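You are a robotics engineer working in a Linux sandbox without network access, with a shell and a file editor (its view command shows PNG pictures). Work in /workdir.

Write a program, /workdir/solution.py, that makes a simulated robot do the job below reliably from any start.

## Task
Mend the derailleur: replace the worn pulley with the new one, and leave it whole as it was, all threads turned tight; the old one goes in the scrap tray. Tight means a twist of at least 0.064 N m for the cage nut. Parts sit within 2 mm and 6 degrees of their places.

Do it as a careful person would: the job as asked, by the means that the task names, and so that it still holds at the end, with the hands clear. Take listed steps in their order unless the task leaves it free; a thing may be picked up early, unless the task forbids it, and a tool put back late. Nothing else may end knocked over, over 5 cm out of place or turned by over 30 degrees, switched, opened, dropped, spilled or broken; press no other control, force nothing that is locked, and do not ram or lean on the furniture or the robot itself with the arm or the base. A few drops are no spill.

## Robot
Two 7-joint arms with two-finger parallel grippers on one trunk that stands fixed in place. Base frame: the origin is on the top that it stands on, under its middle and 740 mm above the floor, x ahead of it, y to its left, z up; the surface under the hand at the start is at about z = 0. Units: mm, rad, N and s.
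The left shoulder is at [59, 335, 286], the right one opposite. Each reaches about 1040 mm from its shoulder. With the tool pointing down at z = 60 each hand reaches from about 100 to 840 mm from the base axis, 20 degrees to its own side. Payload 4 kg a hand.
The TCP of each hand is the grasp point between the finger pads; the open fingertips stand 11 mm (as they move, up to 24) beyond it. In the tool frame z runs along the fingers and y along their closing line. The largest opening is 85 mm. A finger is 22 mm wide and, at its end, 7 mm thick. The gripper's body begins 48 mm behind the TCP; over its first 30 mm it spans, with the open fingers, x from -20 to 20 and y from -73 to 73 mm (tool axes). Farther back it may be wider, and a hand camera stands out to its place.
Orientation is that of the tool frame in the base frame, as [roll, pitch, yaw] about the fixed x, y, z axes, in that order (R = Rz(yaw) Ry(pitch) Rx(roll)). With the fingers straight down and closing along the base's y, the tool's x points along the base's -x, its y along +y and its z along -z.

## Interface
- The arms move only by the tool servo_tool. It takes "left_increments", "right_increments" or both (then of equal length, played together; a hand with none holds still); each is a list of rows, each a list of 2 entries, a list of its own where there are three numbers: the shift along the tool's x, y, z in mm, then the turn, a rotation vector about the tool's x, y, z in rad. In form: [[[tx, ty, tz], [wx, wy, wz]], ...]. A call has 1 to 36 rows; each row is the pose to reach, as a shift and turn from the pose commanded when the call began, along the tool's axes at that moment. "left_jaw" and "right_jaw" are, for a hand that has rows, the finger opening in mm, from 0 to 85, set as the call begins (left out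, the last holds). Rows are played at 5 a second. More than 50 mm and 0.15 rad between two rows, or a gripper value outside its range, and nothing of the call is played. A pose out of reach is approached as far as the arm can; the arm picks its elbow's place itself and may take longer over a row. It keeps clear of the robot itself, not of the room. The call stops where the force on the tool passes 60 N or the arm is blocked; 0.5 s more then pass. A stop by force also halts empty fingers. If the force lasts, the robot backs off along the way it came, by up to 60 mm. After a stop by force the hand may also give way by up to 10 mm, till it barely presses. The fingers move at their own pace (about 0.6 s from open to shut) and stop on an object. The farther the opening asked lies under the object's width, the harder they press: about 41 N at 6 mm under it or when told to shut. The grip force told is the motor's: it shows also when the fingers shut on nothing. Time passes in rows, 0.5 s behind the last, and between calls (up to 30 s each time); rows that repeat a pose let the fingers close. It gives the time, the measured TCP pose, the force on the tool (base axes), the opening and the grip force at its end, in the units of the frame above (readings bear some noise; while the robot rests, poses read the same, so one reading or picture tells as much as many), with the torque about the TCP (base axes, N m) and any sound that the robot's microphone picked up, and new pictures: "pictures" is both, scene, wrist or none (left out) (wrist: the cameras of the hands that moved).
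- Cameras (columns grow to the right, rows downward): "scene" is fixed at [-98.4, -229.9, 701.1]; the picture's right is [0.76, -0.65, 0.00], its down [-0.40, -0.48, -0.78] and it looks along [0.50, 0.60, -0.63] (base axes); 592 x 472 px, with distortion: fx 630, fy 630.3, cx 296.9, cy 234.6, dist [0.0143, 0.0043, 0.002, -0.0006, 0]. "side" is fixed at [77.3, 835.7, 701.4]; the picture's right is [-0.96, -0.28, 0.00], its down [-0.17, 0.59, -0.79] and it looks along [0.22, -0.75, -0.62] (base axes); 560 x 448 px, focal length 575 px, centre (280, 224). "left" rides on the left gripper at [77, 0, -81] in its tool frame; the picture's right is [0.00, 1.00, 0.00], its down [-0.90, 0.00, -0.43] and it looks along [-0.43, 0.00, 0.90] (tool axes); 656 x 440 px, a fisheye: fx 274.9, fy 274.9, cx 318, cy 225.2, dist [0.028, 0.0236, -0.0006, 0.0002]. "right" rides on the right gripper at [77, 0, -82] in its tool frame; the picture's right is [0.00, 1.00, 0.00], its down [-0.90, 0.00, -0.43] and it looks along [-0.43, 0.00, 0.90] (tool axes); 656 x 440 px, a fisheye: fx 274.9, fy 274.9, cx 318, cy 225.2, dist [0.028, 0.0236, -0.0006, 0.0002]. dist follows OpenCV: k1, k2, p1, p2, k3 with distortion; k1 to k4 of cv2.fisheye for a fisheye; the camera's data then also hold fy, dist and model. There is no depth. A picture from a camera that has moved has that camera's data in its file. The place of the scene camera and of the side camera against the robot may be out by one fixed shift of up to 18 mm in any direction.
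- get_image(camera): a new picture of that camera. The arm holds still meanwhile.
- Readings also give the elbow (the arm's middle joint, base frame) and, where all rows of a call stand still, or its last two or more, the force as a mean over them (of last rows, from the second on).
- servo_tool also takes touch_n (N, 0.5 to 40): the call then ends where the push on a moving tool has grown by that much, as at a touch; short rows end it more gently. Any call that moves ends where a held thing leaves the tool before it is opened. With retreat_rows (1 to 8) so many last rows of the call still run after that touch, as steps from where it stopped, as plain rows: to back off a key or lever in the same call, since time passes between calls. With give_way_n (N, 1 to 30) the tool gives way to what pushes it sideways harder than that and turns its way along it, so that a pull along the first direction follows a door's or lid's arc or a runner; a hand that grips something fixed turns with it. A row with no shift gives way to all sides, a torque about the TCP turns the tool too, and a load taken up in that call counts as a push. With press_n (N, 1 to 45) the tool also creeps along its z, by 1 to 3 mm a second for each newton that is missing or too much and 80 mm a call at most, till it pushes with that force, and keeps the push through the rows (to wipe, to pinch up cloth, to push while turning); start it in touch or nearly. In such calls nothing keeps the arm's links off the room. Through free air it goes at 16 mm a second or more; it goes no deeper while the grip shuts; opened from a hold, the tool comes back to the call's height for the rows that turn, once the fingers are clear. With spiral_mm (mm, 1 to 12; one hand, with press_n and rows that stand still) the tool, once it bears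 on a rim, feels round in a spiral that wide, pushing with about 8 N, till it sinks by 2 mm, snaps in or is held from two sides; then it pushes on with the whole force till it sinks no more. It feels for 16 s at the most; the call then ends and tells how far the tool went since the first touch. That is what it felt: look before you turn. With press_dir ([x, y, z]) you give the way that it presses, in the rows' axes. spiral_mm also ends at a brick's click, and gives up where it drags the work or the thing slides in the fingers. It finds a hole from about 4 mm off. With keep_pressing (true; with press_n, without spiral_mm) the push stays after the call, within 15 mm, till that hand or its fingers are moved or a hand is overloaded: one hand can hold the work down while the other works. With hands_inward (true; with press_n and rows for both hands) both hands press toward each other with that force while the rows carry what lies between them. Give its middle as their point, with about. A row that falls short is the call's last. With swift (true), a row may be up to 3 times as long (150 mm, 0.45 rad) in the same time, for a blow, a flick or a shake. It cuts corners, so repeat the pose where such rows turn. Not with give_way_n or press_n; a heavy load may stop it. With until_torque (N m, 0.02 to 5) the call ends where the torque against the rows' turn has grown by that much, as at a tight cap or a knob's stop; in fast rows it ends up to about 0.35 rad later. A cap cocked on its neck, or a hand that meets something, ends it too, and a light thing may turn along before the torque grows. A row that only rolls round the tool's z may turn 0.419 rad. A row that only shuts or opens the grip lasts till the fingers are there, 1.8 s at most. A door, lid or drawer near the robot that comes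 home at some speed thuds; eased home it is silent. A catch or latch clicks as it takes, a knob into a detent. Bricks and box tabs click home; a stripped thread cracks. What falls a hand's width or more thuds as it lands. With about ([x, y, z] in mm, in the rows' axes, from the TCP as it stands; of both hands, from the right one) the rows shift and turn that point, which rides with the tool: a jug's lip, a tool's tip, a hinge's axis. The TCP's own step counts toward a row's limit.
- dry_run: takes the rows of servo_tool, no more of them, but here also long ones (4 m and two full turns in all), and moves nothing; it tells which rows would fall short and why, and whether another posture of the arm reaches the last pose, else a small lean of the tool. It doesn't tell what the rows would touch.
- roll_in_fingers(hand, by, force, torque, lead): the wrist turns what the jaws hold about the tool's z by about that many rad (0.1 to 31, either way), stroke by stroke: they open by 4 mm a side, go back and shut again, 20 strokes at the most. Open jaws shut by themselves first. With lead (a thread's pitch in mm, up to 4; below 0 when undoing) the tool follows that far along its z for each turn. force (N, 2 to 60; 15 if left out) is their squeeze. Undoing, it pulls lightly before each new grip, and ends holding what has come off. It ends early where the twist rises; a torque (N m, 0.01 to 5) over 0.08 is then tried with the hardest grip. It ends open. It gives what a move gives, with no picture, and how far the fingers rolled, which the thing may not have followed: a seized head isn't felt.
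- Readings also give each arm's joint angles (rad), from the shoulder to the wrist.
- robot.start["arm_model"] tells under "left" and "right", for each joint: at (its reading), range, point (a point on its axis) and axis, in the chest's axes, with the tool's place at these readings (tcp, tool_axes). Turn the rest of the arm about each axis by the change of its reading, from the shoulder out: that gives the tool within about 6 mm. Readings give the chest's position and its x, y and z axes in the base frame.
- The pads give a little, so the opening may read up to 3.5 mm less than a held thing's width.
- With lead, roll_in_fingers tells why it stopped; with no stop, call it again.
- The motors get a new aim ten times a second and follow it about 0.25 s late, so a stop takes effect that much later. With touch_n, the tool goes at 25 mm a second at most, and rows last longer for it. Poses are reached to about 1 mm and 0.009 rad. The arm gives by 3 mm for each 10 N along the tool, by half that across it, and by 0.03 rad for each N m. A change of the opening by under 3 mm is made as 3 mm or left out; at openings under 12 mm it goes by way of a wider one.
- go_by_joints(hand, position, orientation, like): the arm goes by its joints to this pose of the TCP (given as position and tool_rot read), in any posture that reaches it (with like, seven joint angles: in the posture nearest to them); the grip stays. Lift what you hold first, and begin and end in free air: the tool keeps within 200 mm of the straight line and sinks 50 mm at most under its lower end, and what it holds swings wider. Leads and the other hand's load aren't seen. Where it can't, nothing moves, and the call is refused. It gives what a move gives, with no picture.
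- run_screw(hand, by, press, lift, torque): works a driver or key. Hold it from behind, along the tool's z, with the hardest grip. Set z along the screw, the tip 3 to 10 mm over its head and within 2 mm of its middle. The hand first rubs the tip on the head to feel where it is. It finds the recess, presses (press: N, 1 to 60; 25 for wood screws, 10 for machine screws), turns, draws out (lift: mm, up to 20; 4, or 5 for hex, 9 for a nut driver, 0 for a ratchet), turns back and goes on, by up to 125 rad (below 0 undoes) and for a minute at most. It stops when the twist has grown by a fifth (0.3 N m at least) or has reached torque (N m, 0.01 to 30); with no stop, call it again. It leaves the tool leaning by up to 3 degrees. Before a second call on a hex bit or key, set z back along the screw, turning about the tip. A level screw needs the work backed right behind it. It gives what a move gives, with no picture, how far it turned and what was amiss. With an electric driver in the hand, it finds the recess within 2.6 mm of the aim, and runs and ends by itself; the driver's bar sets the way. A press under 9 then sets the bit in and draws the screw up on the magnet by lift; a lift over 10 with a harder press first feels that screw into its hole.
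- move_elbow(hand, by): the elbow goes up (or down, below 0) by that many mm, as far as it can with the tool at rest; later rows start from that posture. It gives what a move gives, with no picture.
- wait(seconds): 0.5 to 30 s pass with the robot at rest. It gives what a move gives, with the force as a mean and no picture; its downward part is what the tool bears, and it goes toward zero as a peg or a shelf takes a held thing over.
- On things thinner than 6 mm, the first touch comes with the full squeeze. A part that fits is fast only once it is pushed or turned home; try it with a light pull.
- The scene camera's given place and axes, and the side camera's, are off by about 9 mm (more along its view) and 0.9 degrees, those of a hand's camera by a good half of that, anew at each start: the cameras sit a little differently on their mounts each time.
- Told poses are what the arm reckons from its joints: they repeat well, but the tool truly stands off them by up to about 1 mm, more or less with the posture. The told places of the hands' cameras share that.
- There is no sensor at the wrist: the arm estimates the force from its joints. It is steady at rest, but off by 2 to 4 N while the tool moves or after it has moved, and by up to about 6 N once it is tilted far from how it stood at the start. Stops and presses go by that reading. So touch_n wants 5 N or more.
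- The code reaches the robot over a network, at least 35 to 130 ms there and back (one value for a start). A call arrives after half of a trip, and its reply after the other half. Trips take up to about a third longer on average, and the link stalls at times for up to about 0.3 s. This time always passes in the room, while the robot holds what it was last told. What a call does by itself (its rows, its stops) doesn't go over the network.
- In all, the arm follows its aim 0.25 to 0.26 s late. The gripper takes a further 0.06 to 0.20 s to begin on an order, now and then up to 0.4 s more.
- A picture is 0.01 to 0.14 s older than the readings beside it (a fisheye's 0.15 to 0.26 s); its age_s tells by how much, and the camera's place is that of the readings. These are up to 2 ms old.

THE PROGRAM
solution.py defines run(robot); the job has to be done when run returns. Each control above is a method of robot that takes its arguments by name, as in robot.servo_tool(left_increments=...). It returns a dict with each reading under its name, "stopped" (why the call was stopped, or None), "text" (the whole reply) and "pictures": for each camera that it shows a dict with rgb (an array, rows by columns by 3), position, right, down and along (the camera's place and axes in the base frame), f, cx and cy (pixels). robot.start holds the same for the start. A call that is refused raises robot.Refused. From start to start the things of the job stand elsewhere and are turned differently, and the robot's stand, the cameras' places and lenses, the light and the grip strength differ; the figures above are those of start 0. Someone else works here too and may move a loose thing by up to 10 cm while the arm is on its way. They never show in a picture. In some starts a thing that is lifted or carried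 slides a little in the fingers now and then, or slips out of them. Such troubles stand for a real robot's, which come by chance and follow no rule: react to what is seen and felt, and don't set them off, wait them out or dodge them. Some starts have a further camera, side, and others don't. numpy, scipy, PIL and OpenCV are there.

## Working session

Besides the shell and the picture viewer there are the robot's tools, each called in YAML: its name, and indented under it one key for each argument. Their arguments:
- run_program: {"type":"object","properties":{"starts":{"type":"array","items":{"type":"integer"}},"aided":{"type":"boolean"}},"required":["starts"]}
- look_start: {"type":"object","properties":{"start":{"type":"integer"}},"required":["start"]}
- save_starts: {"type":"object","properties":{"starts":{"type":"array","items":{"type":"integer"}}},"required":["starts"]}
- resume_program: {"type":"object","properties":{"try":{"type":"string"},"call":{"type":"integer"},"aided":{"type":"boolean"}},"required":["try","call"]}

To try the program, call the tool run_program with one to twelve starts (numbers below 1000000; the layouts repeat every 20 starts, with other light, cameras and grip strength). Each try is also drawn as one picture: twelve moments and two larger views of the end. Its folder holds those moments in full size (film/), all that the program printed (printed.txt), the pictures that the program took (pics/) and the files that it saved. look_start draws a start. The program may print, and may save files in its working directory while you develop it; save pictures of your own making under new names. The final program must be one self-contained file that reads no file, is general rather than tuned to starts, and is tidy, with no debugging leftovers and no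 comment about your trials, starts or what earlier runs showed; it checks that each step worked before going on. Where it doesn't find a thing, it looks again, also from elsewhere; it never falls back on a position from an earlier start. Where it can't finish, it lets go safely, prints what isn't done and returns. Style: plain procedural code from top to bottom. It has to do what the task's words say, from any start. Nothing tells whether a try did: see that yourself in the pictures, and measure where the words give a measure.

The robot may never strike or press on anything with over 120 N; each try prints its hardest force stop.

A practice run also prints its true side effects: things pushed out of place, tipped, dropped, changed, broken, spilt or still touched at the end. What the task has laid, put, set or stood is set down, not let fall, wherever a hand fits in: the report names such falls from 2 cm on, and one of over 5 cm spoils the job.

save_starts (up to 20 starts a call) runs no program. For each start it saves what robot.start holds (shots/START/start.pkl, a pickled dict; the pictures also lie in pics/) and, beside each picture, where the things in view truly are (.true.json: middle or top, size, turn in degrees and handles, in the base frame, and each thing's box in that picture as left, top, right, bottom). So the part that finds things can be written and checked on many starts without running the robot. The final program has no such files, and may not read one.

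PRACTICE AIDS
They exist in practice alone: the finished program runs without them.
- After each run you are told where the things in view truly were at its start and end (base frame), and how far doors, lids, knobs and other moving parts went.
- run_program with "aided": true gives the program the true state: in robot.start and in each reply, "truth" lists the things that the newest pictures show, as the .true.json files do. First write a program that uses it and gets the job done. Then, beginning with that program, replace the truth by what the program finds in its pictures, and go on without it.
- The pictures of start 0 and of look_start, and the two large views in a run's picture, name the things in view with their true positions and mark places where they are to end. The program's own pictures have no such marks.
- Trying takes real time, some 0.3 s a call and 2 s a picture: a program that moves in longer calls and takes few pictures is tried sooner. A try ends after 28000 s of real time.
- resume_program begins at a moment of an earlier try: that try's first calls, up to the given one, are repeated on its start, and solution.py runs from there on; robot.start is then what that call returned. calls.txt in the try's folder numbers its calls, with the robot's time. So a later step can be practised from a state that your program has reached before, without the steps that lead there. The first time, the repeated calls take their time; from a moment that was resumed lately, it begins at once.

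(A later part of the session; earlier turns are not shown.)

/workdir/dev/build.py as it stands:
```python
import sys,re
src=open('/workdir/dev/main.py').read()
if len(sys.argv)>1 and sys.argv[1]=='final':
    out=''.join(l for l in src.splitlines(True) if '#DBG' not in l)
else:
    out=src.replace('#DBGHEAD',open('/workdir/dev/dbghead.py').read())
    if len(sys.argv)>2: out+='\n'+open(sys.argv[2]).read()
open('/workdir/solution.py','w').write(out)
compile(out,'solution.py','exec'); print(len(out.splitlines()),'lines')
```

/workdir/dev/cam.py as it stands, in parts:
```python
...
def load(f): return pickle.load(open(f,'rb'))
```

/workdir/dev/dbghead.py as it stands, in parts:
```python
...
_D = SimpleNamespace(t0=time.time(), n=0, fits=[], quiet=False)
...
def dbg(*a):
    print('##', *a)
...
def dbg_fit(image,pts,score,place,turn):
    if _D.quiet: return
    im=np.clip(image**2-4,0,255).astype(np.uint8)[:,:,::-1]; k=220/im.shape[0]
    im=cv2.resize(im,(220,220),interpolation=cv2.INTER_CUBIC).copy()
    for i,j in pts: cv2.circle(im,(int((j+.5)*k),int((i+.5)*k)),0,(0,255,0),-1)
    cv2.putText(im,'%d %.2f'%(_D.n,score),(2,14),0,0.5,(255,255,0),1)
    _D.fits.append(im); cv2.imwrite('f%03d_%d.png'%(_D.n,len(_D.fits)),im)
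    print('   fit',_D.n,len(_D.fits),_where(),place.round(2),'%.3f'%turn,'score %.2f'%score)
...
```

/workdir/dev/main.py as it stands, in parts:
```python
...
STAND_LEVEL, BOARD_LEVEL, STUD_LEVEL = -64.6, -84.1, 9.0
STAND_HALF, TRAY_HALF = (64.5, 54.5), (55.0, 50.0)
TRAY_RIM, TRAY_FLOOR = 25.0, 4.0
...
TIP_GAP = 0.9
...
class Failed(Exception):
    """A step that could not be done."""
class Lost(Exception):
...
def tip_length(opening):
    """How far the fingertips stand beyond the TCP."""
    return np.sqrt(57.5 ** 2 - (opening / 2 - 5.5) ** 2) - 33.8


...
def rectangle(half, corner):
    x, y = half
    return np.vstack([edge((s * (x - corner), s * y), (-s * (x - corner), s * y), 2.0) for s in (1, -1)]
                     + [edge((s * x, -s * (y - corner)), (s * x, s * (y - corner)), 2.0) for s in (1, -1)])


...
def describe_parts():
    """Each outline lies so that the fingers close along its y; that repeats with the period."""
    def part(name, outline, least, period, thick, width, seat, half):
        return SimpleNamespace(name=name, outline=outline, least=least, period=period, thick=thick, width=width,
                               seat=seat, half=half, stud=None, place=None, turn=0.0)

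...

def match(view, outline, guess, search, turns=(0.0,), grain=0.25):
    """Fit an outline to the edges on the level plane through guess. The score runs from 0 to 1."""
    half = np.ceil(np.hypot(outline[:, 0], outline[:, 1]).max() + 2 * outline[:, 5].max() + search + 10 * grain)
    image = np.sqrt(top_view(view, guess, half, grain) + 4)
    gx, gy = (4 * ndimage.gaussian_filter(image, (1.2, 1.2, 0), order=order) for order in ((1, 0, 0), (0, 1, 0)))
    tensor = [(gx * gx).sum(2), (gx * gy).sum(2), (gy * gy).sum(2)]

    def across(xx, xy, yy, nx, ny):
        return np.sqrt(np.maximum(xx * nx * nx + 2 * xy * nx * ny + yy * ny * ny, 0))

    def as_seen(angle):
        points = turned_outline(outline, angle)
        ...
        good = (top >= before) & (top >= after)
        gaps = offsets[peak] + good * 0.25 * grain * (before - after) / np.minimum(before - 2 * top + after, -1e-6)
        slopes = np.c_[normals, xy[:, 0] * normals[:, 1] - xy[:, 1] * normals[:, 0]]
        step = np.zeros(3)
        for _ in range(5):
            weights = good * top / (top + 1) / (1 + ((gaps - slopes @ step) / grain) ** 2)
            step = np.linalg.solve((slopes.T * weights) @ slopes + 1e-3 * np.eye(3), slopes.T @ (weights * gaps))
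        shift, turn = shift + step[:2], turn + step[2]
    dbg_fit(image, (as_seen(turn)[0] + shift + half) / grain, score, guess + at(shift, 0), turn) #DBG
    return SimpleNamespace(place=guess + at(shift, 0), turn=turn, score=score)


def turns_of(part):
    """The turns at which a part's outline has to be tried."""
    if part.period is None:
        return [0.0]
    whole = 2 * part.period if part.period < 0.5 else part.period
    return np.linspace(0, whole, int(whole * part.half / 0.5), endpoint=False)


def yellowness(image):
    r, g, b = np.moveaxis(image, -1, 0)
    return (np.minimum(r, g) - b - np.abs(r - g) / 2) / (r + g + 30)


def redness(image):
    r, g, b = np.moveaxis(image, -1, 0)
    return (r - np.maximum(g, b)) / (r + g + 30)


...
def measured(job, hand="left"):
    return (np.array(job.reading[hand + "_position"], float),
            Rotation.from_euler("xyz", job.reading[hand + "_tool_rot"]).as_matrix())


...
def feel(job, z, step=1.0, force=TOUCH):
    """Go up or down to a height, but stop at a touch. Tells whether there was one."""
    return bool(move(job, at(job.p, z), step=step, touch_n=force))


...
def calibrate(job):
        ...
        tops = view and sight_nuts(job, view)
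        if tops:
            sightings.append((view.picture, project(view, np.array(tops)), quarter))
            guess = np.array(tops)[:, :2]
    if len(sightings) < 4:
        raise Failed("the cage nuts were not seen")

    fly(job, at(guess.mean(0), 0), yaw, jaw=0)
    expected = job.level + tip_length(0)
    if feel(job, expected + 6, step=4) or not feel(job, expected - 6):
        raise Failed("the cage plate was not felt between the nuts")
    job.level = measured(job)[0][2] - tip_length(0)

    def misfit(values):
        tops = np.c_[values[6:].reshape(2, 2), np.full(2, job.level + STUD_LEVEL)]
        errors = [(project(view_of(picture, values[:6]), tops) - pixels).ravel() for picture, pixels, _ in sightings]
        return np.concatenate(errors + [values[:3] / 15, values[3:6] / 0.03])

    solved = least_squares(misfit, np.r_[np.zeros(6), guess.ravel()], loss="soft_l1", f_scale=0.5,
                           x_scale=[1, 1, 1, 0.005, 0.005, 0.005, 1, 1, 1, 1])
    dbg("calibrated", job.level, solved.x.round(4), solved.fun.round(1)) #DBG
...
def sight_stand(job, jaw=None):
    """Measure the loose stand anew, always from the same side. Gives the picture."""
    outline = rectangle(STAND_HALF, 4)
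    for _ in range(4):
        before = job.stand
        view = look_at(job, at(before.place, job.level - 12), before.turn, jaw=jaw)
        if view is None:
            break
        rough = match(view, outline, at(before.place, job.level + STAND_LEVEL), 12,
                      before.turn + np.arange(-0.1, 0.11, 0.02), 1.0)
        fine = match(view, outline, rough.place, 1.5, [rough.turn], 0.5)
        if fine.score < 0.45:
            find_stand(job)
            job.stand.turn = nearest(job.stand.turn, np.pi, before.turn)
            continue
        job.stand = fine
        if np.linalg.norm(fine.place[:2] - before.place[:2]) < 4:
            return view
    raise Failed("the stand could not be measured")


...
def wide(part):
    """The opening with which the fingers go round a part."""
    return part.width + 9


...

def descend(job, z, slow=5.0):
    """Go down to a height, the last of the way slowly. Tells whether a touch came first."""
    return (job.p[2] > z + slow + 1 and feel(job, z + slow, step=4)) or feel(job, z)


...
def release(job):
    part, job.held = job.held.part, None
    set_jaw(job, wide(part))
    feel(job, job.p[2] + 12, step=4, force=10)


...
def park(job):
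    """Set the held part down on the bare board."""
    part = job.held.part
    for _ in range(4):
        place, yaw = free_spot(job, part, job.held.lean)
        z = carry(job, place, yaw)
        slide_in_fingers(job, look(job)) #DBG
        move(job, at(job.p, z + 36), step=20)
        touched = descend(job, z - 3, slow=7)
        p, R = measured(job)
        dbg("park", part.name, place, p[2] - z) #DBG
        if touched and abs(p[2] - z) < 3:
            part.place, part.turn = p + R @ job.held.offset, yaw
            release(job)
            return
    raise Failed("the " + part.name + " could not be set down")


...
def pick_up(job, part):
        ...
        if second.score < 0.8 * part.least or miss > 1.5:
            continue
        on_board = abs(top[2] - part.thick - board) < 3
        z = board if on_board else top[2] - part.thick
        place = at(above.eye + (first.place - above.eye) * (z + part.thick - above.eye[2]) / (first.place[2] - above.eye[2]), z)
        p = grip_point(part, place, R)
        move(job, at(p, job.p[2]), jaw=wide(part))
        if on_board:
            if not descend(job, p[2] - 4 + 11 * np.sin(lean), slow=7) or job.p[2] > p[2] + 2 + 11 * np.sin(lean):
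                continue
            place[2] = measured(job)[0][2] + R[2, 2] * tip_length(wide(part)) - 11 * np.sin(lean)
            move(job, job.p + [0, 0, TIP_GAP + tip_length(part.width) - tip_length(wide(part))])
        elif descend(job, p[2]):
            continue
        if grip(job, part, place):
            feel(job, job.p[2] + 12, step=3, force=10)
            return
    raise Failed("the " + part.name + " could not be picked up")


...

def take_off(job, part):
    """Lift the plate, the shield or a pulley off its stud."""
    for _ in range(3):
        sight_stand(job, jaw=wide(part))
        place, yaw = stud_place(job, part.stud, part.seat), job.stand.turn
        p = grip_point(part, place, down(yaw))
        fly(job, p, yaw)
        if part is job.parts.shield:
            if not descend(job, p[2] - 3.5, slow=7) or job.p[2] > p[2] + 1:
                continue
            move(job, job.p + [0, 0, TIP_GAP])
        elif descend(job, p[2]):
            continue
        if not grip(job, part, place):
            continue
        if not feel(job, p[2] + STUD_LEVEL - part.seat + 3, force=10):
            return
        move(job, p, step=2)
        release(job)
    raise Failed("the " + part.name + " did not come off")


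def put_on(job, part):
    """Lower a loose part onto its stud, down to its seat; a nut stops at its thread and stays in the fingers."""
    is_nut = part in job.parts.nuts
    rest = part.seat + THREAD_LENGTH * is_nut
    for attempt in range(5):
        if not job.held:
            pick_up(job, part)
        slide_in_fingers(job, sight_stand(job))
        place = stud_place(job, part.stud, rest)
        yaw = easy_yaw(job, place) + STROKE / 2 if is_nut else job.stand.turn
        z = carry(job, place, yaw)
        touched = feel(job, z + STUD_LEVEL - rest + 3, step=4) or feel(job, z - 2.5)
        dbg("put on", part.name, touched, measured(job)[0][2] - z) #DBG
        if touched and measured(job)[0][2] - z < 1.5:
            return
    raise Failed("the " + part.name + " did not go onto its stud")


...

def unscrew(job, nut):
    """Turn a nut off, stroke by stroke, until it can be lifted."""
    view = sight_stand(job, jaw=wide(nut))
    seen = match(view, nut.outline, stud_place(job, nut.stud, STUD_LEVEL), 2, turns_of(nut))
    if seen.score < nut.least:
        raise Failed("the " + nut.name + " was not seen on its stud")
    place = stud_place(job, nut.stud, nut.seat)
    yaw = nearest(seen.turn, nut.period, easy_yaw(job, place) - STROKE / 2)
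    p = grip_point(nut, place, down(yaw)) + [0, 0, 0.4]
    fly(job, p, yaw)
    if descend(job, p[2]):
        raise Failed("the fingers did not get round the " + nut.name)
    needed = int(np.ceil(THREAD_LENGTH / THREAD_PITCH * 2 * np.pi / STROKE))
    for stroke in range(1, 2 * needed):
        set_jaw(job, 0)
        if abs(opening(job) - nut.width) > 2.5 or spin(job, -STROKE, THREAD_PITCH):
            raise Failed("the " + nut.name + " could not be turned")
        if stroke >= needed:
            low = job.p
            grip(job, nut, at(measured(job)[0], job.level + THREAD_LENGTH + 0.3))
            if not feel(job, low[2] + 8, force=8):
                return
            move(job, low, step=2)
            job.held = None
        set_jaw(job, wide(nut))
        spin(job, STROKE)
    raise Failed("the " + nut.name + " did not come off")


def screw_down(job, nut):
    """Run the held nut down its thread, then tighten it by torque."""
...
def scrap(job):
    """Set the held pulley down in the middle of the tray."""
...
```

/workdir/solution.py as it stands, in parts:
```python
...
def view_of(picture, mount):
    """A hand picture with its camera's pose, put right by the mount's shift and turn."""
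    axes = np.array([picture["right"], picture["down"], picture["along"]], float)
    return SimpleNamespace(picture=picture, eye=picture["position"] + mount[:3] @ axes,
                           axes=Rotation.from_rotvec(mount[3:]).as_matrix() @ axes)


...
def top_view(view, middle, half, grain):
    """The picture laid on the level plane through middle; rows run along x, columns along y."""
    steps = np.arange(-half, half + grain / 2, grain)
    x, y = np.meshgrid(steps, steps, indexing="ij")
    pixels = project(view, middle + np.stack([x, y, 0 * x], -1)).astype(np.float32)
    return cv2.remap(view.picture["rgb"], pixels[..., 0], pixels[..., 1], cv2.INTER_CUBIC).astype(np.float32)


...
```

View /workdir/runs/013_start1/board008.png

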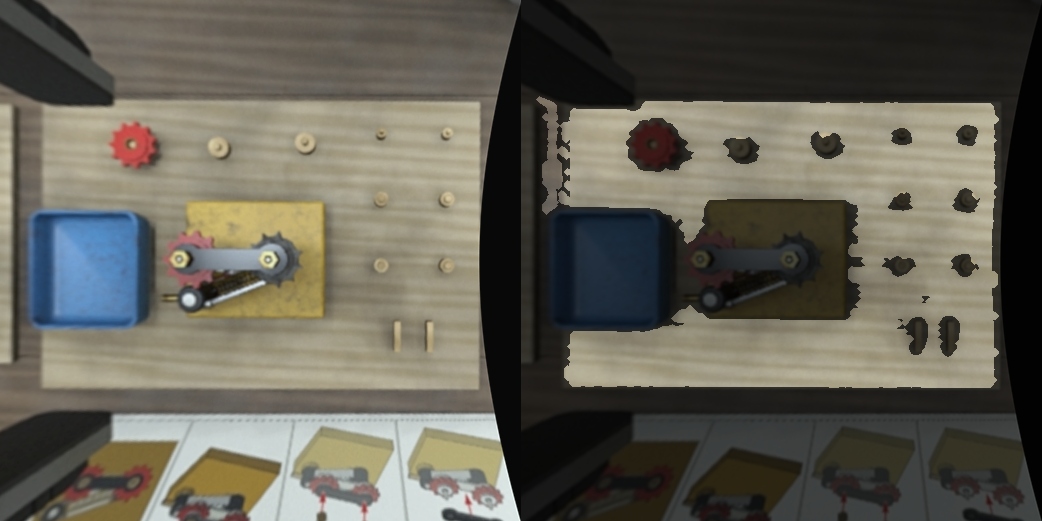

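```bash
cd /workdir; cat > dev/t5.py <<'E'
import sys,os,json,glob; sys.path.insert(0,'/workdir')
import solution as s, pickle, numpy as np, time, cv2
os.chdir('/tmp/w')
ims=[]
for f in ['013_start1/v018','013_start1/v021']:
    d=pickle.load(open('/workdir/runs/'+f+'.pkl','rb')); v=s.view_of(d['pic'],d['mount'])
    im=s.top_view(v,np.array([365,50.,29.0]),80,0.2); ims.append(im[:,:,::-1])
    x=np.arange(-80,80.1,0.2)
    def peaks(prof,lo,hi):
        g=np.linalg.norm(np.gradient(np.sqrt(prof),axis=0),axis=1); i=[k for k in range(1,len(x)-1) if lo<x[k]<hi and g[k]>g[k-1] and g[k]>=g[k+1] and g[k]>0.06]
        return [(round(float(x[k]),1),round(float(g[k]),2)) for k in i]
    for r in (140,180,220,260,600,640):
        p=im[r:r+20].mean(0); print(f,'x=%.0f'%x[r+10],peaks(p,-72,-56),peaks(p,56,72))
    for c in (120,300,500,680):
        p=im[:,c:c+20].mean(1); print(f,'y=%.0f'%x[c+10],peaks(p,-62,-48),peaks(p,48,62))
cv2.imwrite('/workdir/dev/o1.png',np.hstack(ims).astype(np.uint8))
E
python3 dev/t5.py 2>&1 | tail -30; grep -h -A3 'derailleur stand' shots/*/pics/*.true.json | grep -o '"name": "derailleur stand"[^}]*' | head -3
```

```text
013_start1/v018 x=-50 [(-66.8, 0.1), (-65.8, 0.21), (-65.0, 0.24), (-64.2, 0.21), (-63.4, 0.16)] [(62.4, 0.23), (63.0, 0.25), (64.4, 0.32)]
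013_start1/v018 x=-42 [(-65.8, 0.3), (-65.2, 0.28), (-63.4, 0.3)] [(62.4, 0.29), (63.0, 0.31), (63.8, 0.3), (64.4, 0.32), (66.6, 0.1), (67.2, 0.06)]
013_start1/v018 x=-34 [(-65.8, 0.29), (-65.0, 0.32), (-63.2, 0.29), (-62.6, 0.27), (-61.6, 0.18), (-60.8, 0.11), (-57.2, 0.07), (-56.4, 0.08)] [(62.6, 0.32), (63.2, 0.25), (64.0, 0.28), (64.6, 0.31), (66.0, 0.1), (67.0, 0.06), (67.4, 0.07), (68.2, 0.07)]
013_start1/v018 x=-26 [(-69.4, 0.22), (-68.4, 0.56), (-67.6, 0.82), (-66.8, 0.69), (-66.0, 0.23), (-65.4, 0.07), (-63.2, 0.12), (-62.4, 0.26), (-61.6, 0.42), (-60.6, 0.48), (-60.0, 0.36), (-59.0, 0.16), (-56.4, 0.14)] [(60.6, 0.06), (62.2, 0.31), (62.8, 0.34), (63.6, 0.29), (64.2, 0.33), (64.8, 0.27), (65.6, 0.2), (66.2, 0.13), (67.0, 0.07), (67.8, 0.06), (68.6, 0.09), (69.2, 0.07)]
013_start1/v018 x=42 [(-71.8, 0.52), (-71.0, 0.61), (-70.2, 0.32), (-69.0, 0.06), (-68.4, 0.15), (-67.4, 0.69), (-66.6, 0.91), (-65.8, 0.6), (-64.8, 0.17), (-57.0, 0.07)] [(61.8, 0.2), (64.0, 0.27), (64.6, 0.19)]
013_start1/v018 x=50 [(-69.2, 0.14), (-68.2, 0.28), (-67.4, 0.34), (-66.6, 0.35), (-65.6, 0.35), (-64.8, 0.26), (-63.8, 0.15), (-63.0, 0.11), (-62.2, 0.08)] [(62.0, 0.18), (62.6, 0.2), (63.2, 0.27), (64.0, 0.29), (66.0, 0.07)]
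013_start1/v018 y=-54 [(-61.8, 0.08), (-56.0, 0.25), (-55.2, 0.26), (-54.4, 0.19), (-53.6, 0.15), (-52.8, 0.1)] [(49.4, 0.09), (50.4, 0.22), (51.8, 0.75), (52.6, 0.73), (53.4, 0.5), (54.2, 0.32), (56.8, 0.07), (57.6, 0.07), (58.4, 0.07)]
013_start1/v018 y=-18 [(-60.8, 0.08), (-59.8, 0.06), (-58.2, 0.06), (-56.6, 0.16), (-56.0, 0.26), (-55.2, 0.33), (-54.6, 0.27), (-53.6, 0.2), (-49.8, 0.06)] [(52.0, 0.16), (53.4, 0.24), (54.0, 0.25), (54.8, 0.17), (55.8, 0.09)]
013_start1/v018 y=22 [(-60.2, 0.06), (-59.4, 0.07), (-58.6, 0.07), (-55.6, 0.28), (-54.8, 0.31), (-54.2, 0.32), (-53.4, 0.3), (-52.8, 0.19), (-52.0, 0.08)] [(52.2, 0.18), (53.0, 0.24), (53.8, 0.26), (54.4, 0.3), (55.0, 0.26)]
013_start1/v018 y=58 [(-55.6, 0.26), (-55.0, 0.35), (-54.4, 0.26), (-53.4, 0.33), (-53.0, 0.31)] [(52.2, 0.23), (52.8, 0.26), (53.6, 0.21), (54.4, 0.33), (55.0, 0.32), (56.4, 0.08)]
013_start1/v021 x=-50 [(-66.4, 0.12), (-65.6, 0.21), (-64.8, 0.22), (-63.8, 0.2)] [(62.8, 0.26), (63.6, 0.23), (64.4, 0.29), (64.8, 0.26)]
013_start1/v021 x=-42 [(-65.6, 0.26), (-65.0, 0.22), (-64.0, 0.31), (-63.2, 0.28)] [(62.8, 0.34), (63.6, 0.27), (64.2, 0.28), (65.0, 0.28), (66.4, 0.1), (67.2, 0.08)]
013_start1/v021 x=-34 [(-66.6, 0.09), (-65.6, 0.23), (-65.0, 0.27), (-63.2, 0.3), (-62.4, 0.25), (-61.4, 0.16), (-60.6, 0.1), (-56.2, 0.07)] [(62.4, 0.31), (62.8, 0.32), (63.6, 0.23), (64.4, 0.27), (65.0, 0.26), (66.4, 0.07)]
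013_start1/v021 x=-26 [(-69.4, 0.19), (-68.4, 0.5), (-67.6, 0.73), (-66.8, 0.54), (-65.8, 0.12), (-64.2, 0.06), (-63.2, 0.12), (-62.4, 0.26), (-61.6, 0.39), (-60.6, 0.42), (-59.8, 0.31)] [(61.0, 0.08), (62.4, 0.34), (63.0, 0.3), (64.0, 0.3), (64.4, 0.27), (65.2, 0.19), (66.0, 0.15), (66.6, 0.11), (67.4, 0.06)]
013_start1/v021 x=42 [(-71.6, 0.56), (-71.0, 0.57), (-69.4, 0.1), (-68.2, 0.09), (-67.2, 0.72), (-66.4, 1.0), (-65.6, 0.67), (-57.0, 0.07)] [(60.6, 0.07), (62.0, 0.2), (62.8, 0.16), (63.6, 0.24), (64.2, 0.29)]
013_start1/v021 x=50 [(-70.0, 0.06), (-69.0, 0.16), (-68.2, 0.26), (-67.2, 0.31), (-66.4, 0.35), (-65.6, 0.32), (-64.6, 0.26), (-63.8, 0.17), (-63.0, 0.09)] [(62.0, 0.19), (62.8, 0.22), (63.4, 0.27), (64.2, 0.26), (64.8, 0.2)]
013_start1/v021 y=-54 [(-61.2, 0.08), (-60.8, 0.07), (-56.0, 0.2), (-55.4, 0.24), (-54.6, 0.22), (-53.8, 0.2)] [(50.4, 0.14), (52.0, 0.57), (52.6, 0.67), (53.4, 0.51), (54.2, 0.34), (58.4, 0.06)]
013_start1/v021 y=-18 [(-60.6, 0.07), (-59.8, 0.07), (-59.0, 0.07), (-58.2, 0.06), (-57.4, 0.07), (-56.6, 0.13), (-55.8, 0.24), (-55.0, 0.29), (-54.4, 0.24), (-53.4, 0.18), (-49.4, 0.06), (-49.0, 0.06)] [(51.6, 0.11), (52.2, 0.1), (53.8, 0.24), (54.4, 0.26), (55.2, 0.17), (56.2, 0.11), (56.8, 0.08)]
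013_start1/v021 y=22 [(-59.6, 0.07), (-59.0, 0.06), (-55.8, 0.21), (-55.0, 0.29), (-54.4, 0.31), (-53.6, 0.28), (-53.0, 0.21)] [(52.4, 0.15), (53.0, 0.23), (53.8, 0.25), (54.6, 0.27), (55.2, 0.26)]
013_start1/v021 y=58 [(-56.2, 0.09), (-55.4, 0.25), (-54.8, 0.33), (-54.2, 0.24), (-53.2, 0.32), (-52.8, 0.3)] [(52.0, 0.13), (52.8, 0.24), (53.2, 0.22), (54.2, 0.27), (54.8, 0.33), (55.4, 0.24)]
"name": "derailleur stand", "centre": [365.0, 245.0, 56.0], "size": [139.0, 110.0, 94.0], "yaw": -90.0, "tilt": 0, "foot_top_z": [9.0, 103.0], "box": [20, 108, 123, 196]
"name": "derailleur stand", "centre": [365.0, 245.0, 56.0], "size": [139.0, 110.0, 94.0], "yaw": -90.0, "tilt": 0, "foot_top_z": [9.0, 103.0], "box": [385, 112, 483, 191]
"name": "derailleur stand", "centre": [365.0, 245.0, 56.0], "size": [139.0, 110.0, 94.0], "yaw": -90.0, "tilt": 0, "foot_top_z": [9.0, 103.0], "box": [293, 285, 394, 370]
```

View /workdir/dev/o1.png

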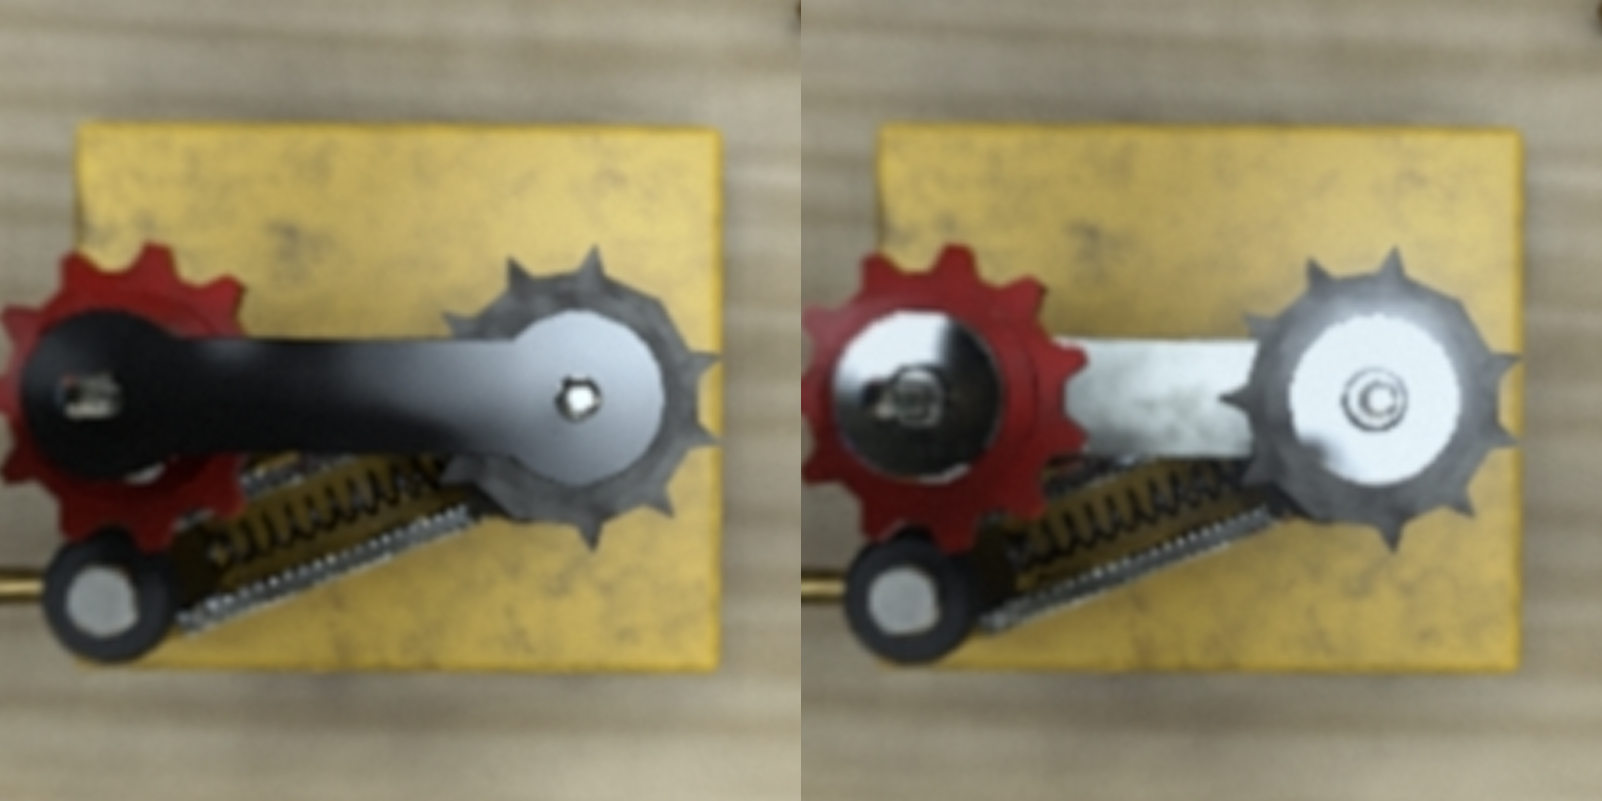

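```bash
cd /workdir; python3 - <<'E'
s=open('dev/main.py').read()
def rep(a,b,n=1):
    global s
    assert s.count(a)>=1,a
    s=s.replace(a,b)
rep('''def match(view, outline, guess, search, turns=(0.0,), grain=0.25):''','''def match(view, outline, guess, search, turns=(0.0,), grain=0.25, tone=lambda image: np.sqrt(image + 4)):''')
rep("image = np.sqrt(top_view(view, guess, half, grain) + 4)","image = tone(top_view(view, guess, half, grain))")
rep("dbg_fit(image, ","dbg_fit(top_view(view, guess, half, grain), ")
rep('''def redness(image):''','''def yellow_tone(image):
    """Shows the stand's outline without the shading on its bevel."""
    return 50 * np.clip(yellowness(ndimage.gaussian_filter(image, (1, 1, 0))), 0.04, 0.2)[..., None]


def redness(image):''')
rep("fine = match(view, outline, rough.place, 1.5, [rough.turn], 0.5)","fine = match(view, outline, rough.place, 2, [rough.turn], 0.5, yellow_tone)")
rep("STAND_HALF, TRAY_HALF = (64.5, 54.5)","STAND_HALF, TRAY_HALF = (64.7, 54.8)")
open('dev/main.py','w').write(s)
s=open('dev/dbghead.py').read()
rep("im=np.clip(image**2-4,0,255)","im=np.clip(image,0,255)")
open('dev/dbghead.py','w').write(s)
E
python3 dev/build.py; cat > dev/t6.py <<'E'
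import sys,os,json,glob; sys.path.insert(0,'/workdir')
import solution as s, pickle, numpy as np, time, cv2
os.chdir('/tmp/w'); s._D.quiet=True
o=s.rectangle(s.STAND_HALF,4); P=s.describe_parts()
m=pickle.load(open('/workdir/runs/013_start1/v021.pkl','rb'))['mount']
for n in (2,3,4,5,6,7,11,15,18,21,22,23):
    d=pickle.load(open('/workdir/runs/013_start1/v%03d.pkl'%n,'rb')); v=s.view_of(d['pic'],m)
    r=s.match(v,o,np.array([365,49,29.46]),12,-np.pi/2+np.arange(-.1,.11,.02),1.0); f=s.match(v,o,r.place,2,[r.turn],0.5,s.yellow_tone)
    b=s.match(v,P.new.outline,np.array([365,18,86.]),3,s.turns_of(P.new))
    print(n,r.place,f.place,round(f.turn,4),round(f.score,2),b.place,round(b.score,2))
h=np.load('/workdir/dev/h0.npy')
for n in '008_start0/p0 008_start0/s0 009_start0/w0 009_start0/w4 010_start0/a0 010_start0/a3 010_start0/a6 012_start0/d0 012_start0/d1'.split():
    d=pickle.load(open('/workdir/runs/%s.pkl'%n,'rb')); v=s.view_of(d['pic'],h)
    r=s.match(v,o,np.array([315,300,29.]),12,-np.pi/2+np.arange(-.1,.11,.02),1.0); f=s.match(v,o,r.place,2,[r.turn],0.5,s.yellow_tone)
    b=s.match(v,P.new.outline,np.array([314,268,85.6]),3,s.turns_of(P.new))
    print(n,r.place,f.place,round(f.turn,4),round(f.score,2),b.place,round(b.score,2))
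E
python3 dev/t6.py; head -12 runs/013_start1/calls.txt | cut -c1-200; grep -c . runs/013_start1/calls.txt
```

```text
911 lines
2 [364.632  48.701  29.46 ] [364.697  49.975  29.46 ] -1.5751 0.8 [364.68   17.716  86.   ] 0.34
3 [365.414  51.464  29.46 ] [364.971  49.943  29.46 ] -1.5749 0.81 [364.8   17.89  86.  ] 0.39
4 [364.671  50.013  29.46 ] [364.863  50.189  29.46 ] -1.5759 0.75 [364.727  17.512  86.   ] 0.4
5 [365.458  48.931  29.46 ] [364.844  49.726  29.46 ] -1.5731 0.75 [365.154  17.456  86.   ] 0.49
6 [365.078  48.881  29.46 ] [364.655  49.771  29.46 ] -1.5742 0.76 [364.668  17.822  86.   ] 0.43
7 [365.048  48.434  29.46 ] [364.616  49.719  29.46 ] -1.5741 0.77 [364.647  17.59   86.   ] 0.39
11 [365.13   48.247  29.46 ] [364.72  49.6   29.46] -1.5745 0.77 [364.767  17.644  86.   ] 0.44
15 [365.329  48.518  29.46 ] [364.822  49.775  29.46 ] -1.5719 0.77 [365.071  17.858  86.   ] 0.43
18 [364.727  48.57   29.46 ] [364.317  49.725  29.46 ] -1.5775 0.78 [364.359  17.809  86.   ] 0.44
21 [364.92   47.938  29.46 ] [364.495  49.681  29.46 ] -1.5772 0.77 [364.615  17.752  86.   ] 0.46
22 [364.735  48.087  29.46 ] [364.358  49.597  29.46 ] -1.5778 0.76 [364.446  17.599  86.   ] 0.45
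23 [364.833  47.9    29.46 ] [364.445  49.38   29.46 ] -1.5775 0.76 [364.444  17.324  86.   ] 0.47
008_start0/p0 [313.534 298.54   29.   ] [313.342 299.738  29.   ] -1.5751 0.76 [313.64  267.405  85.6  ] 0.49
008_start0/s0 [313.461 298.856  29.   ] [313.287 299.8    29.   ] -1.575 0.76 [313.51  266.793  85.6  ] 0.44
009_start0/w0 [313.445 298.998  29.   ] [313.253 299.757  29.   ] -1.575 0.76 [313.564 266.724  85.6  ] 0.45
009_start0/w4 [313.528 298.981  29.   ] [313.348 299.794  29.   ] -1.5744 0.77 [313.731 266.805  85.6  ] 0.48
010_start0/a0 [313.381 298.995  29.   ] [313.2   299.797  29.   ] -1.5749 0.76 [313.609 266.72   85.6  ] 0.48
010_start0/a3 [313.441 298.735  29.   ] [313.234 299.504  29.   ] -1.5758 0.77 [313.603 266.634  85.6  ] 0.45
010_start0/a6 [313.37 298.64  29.  ] [313.144 299.555  29.   ] -1.5755 0.74 [313.474 267.134  85.6  ] 0.47
012_start0/d0 [313.971 300.642  29.   ] [313.742 301.494  29.   ] -1.5752 0.73 [313.992 269.051  85.6  ] 0.44
012_start0/d1 [313.865 300.498  29.   ] [313.82  301.238  29.   ] -1.5768 0.73 [313.973 269.158  85.6  ] 0.44
1 4.9 s servo_tool
2 9.8 s servo_tool
3 14.0 s servo_tool
4 14.8 s go_by_joints
5 15.8 s wait
6 15.9 s get_image
7 17.6 s servo_tool
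8 18.4 s go_by_joints
9 19.5 s wait
10 19.5 s get_image
11 22.8 s servo_tool
12 25.7 s servo_tool
246
```

```bash
cd /workdir; python3 - <<'E'
s=open('dev/main.py').read()
def rep(a,b,n=1):
    global s
    assert s.count(a)>=1,a
    s=s.replace(a,b)
rep('''def descend(job, z, slow=5.0):
    """Go down to a height, the last of the way slowly. Tells whether a touch came first."""
    return (job.p[2] > z + slow + 1 and feel(job, z + slow, step=4)) or feel(job, z)
''','''def descend(job, z):
    """Go down to a height, the last of the way slowly. Tells whether the way was free."""
    return not (feel(job, z + 4, step=4) or feel(job, z)) and measured(job)[0][2] < z + 1.2


def land(job, z):
    """Go down to a touch that is expected at a height. Gives how far above that height it came."""
    feel(job, z + 4, step=4) or feel(job, z - 10)
    return measured(job)[0][2] - z
''')
rep('''    expected = job.level + tip_length(0)
    if feel(job, expected + 6, step=4) or not feel(job, expected - 6):
        raise Failed("the cage plate was not felt between the nuts")
    job.level = measured(job)[0][2] - tip_length(0)
''','''    higher = land(job, job.level + tip_length(0))
    if abs(higher) > 6:
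        raise Failed("the cage plate was not felt between the nuts")
    job.level += higher
''')
rep('''        touched = descend(job, z - 3, slow=7)
        p, R = measured(job)
        dbg("park", part.name, place, p[2] - z) #DBG
        if touched and abs(p[2] - z) < 3:
''','''        if abs(land(job, z)) < 3:
            p, R = measured(job)
            dbg("park", part.name, place, p[2] - z) #DBG
''')
rep('''            if not descend(job, p[2] - 4 + 11 * np.sin(lean), slow=7) or job.p[2] > p[2] + 2 + 11 * np.sin(lean):
                continue''','''            if abs(land(job, p[2] - TIP_GAP + 11 * np.sin(lean))) > 2.8:
                continue''')
rep("        elif descend(job, p[2]):","        elif not descend(job, p[2]):")
rep('''            if not descend(job, p[2] - 3.5, slow=7) or job.p[2] > p[2] + 1:''','''            if abs(land(job, p[2] - TIP_GAP)) > 2:''')
rep("    if descend(job, p[2]):\n        raise","    if not descend(job, p[2]):\n        raise")
rep('''        touched = feel(job, z + STUD_LEVEL - rest + 3, step=4) or feel(job, z - 2.5)
        dbg("put on", part.name, touched, measured(job)[0][2] - z) #DBG
        if touched and measured(job)[0][2] - z < 1.5:
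''','''        feel(job, z + STUD_LEVEL - rest + 3, step=4) or feel(job, z - 9)
        dbg("put on", part.name, measured(job)[0][2] - z) #DBG
        if abs(measured(job)[0][2] - z) < 1.8:
''')
rep('''        touched = descend(job, z - 3, slow=7)
        dbg("scrap", touched, measured(job)[0][2] - z) #DBG
        if touched and abs(measured(job)[0][2] - z) < 2.5:
''','''        if abs(land(job, z)) < 2.5:
            dbg("scrap", measured(job)[0][2] - z) #DBG
''')
rep('''    """The opening with which the fingers go round a part."""
    return part.width + 9''','''    """The opening with which the fingers go round a part; for the shield they must stay over the pulley's hub."""
    return part.width + (5.5 if part.name == "dust shield" else 9)''')
for f in ('unscrew(job, nut):','take_off(job, part):','put_on(job, part):'):
    i=s.index('def '+f); j=s.index('"""\n',s.index('"""',i)+3)+4
    s=s[:j]+'    dbg_check(job, "%s", %s) #DBG\n'%(f.split('(')[0],f.split(', ')[1][:-2])+s[j:]
open('dev/main.py','w').write(s)
open('dev/dbghead.py','a').write('''def dbg_check(job,step,part):
    d={k:v for k,v in vars(job).items() if k!='robot'}
    d['reading']={k:v for k,v in job.reading.items() if k!='pictures'}
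    name='ck_%s_%s.pkl'%(step,part.name.replace(' ','_'))
    if not os.path.exists(name): pickle.dump(d,open(name,'wb'))
    print('## CHECK',name,job.reading['time_s'])
''')
open('dev/resume.py','w').write('''"""resume.py run checkpoint [code-file]: builds solution.py that goes on from a checkpoint; prints the call number."""
import sys,glob,pickle,base64,zlib,subprocess
run=glob.glob('/workdir/runs/%s*'%sys.argv[1])[0]; ck=glob.glob(run+'/ck_*%s*.pkl'%sys.argv[2]); assert len(ck)==1,ck
raw=open(ck[0],'rb').read(); t=pickle.loads(raw)['reading']['time_s']
call=[l.split()[0] for l in open(run+'/calls.txt') if l.split()[2:3]==['s'] and abs(float(l.split()[1])-t)<0.051][0]
STEPS=[('unscrew_first','unscrew(job,P.nuts[0]);park(job)'),('unscrew_second','unscrew(job,P.nuts[1]);park(job)'),('take_off_cage','take_off(job,P.plate);park(job)'),
('take_off_dust','take_off(job,P.shield);park(job)'),('take_off_worn','take_off(job,P.worn);scrap(job)'),('put_on_new','put_on(job,P.new);release(job)'),
('put_on_dust','put_on(job,P.shield);release(job)'),('put_on_cage','put_on(job,P.plate);release(job)'),('put_on_first','put_on(job,P.nuts[0]);screw_down(job,P.nuts[0])'),
('put_on_second','put_on(job,P.nuts[1]);screw_down(job,P.nuts[1])')]
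k=[i for i,(n,c) in enumerate(STEPS) if n in ck[0]][0]
body=open(sys.argv[3]).read() if len(sys.argv)>3 else '\\n'.join(c for n,c in STEPS[k:])+'\\nsight_stand(job,jaw=85)'
tail=\'\'\'
import base64,zlib
def mend(job):
    fresh=job.parts
    vars(job).update(pickle.loads(zlib.decompress(base64.b64decode(%r)))); P=job.parts
    for a,b in zip([*P.nuts,P.plate,P.shield,P.worn,P.new],[*fresh.nuts,fresh.plate,fresh.shield,fresh.worn,fresh.new]):
        for k,v in vars(b).items():
            if k not in ('stud','place','turn') and (k not in ('on',) or not hasattr(a,k)): setattr(a,k,v)
%s
\'\'\'%(base64.b64encode(zlib.compress(raw)),''.join('    '+l+'\\n' for l in body.split('\\n')))
open('/tmp/tail.py','w').write(tail)
subprocess.run(['python3','/workdir/dev/build.py','dbg','/tmp/tail.py']); print(run.split('/')[-1],'call',call)
''')
E
python3 dev/build.py
```

```text
924 lines
```

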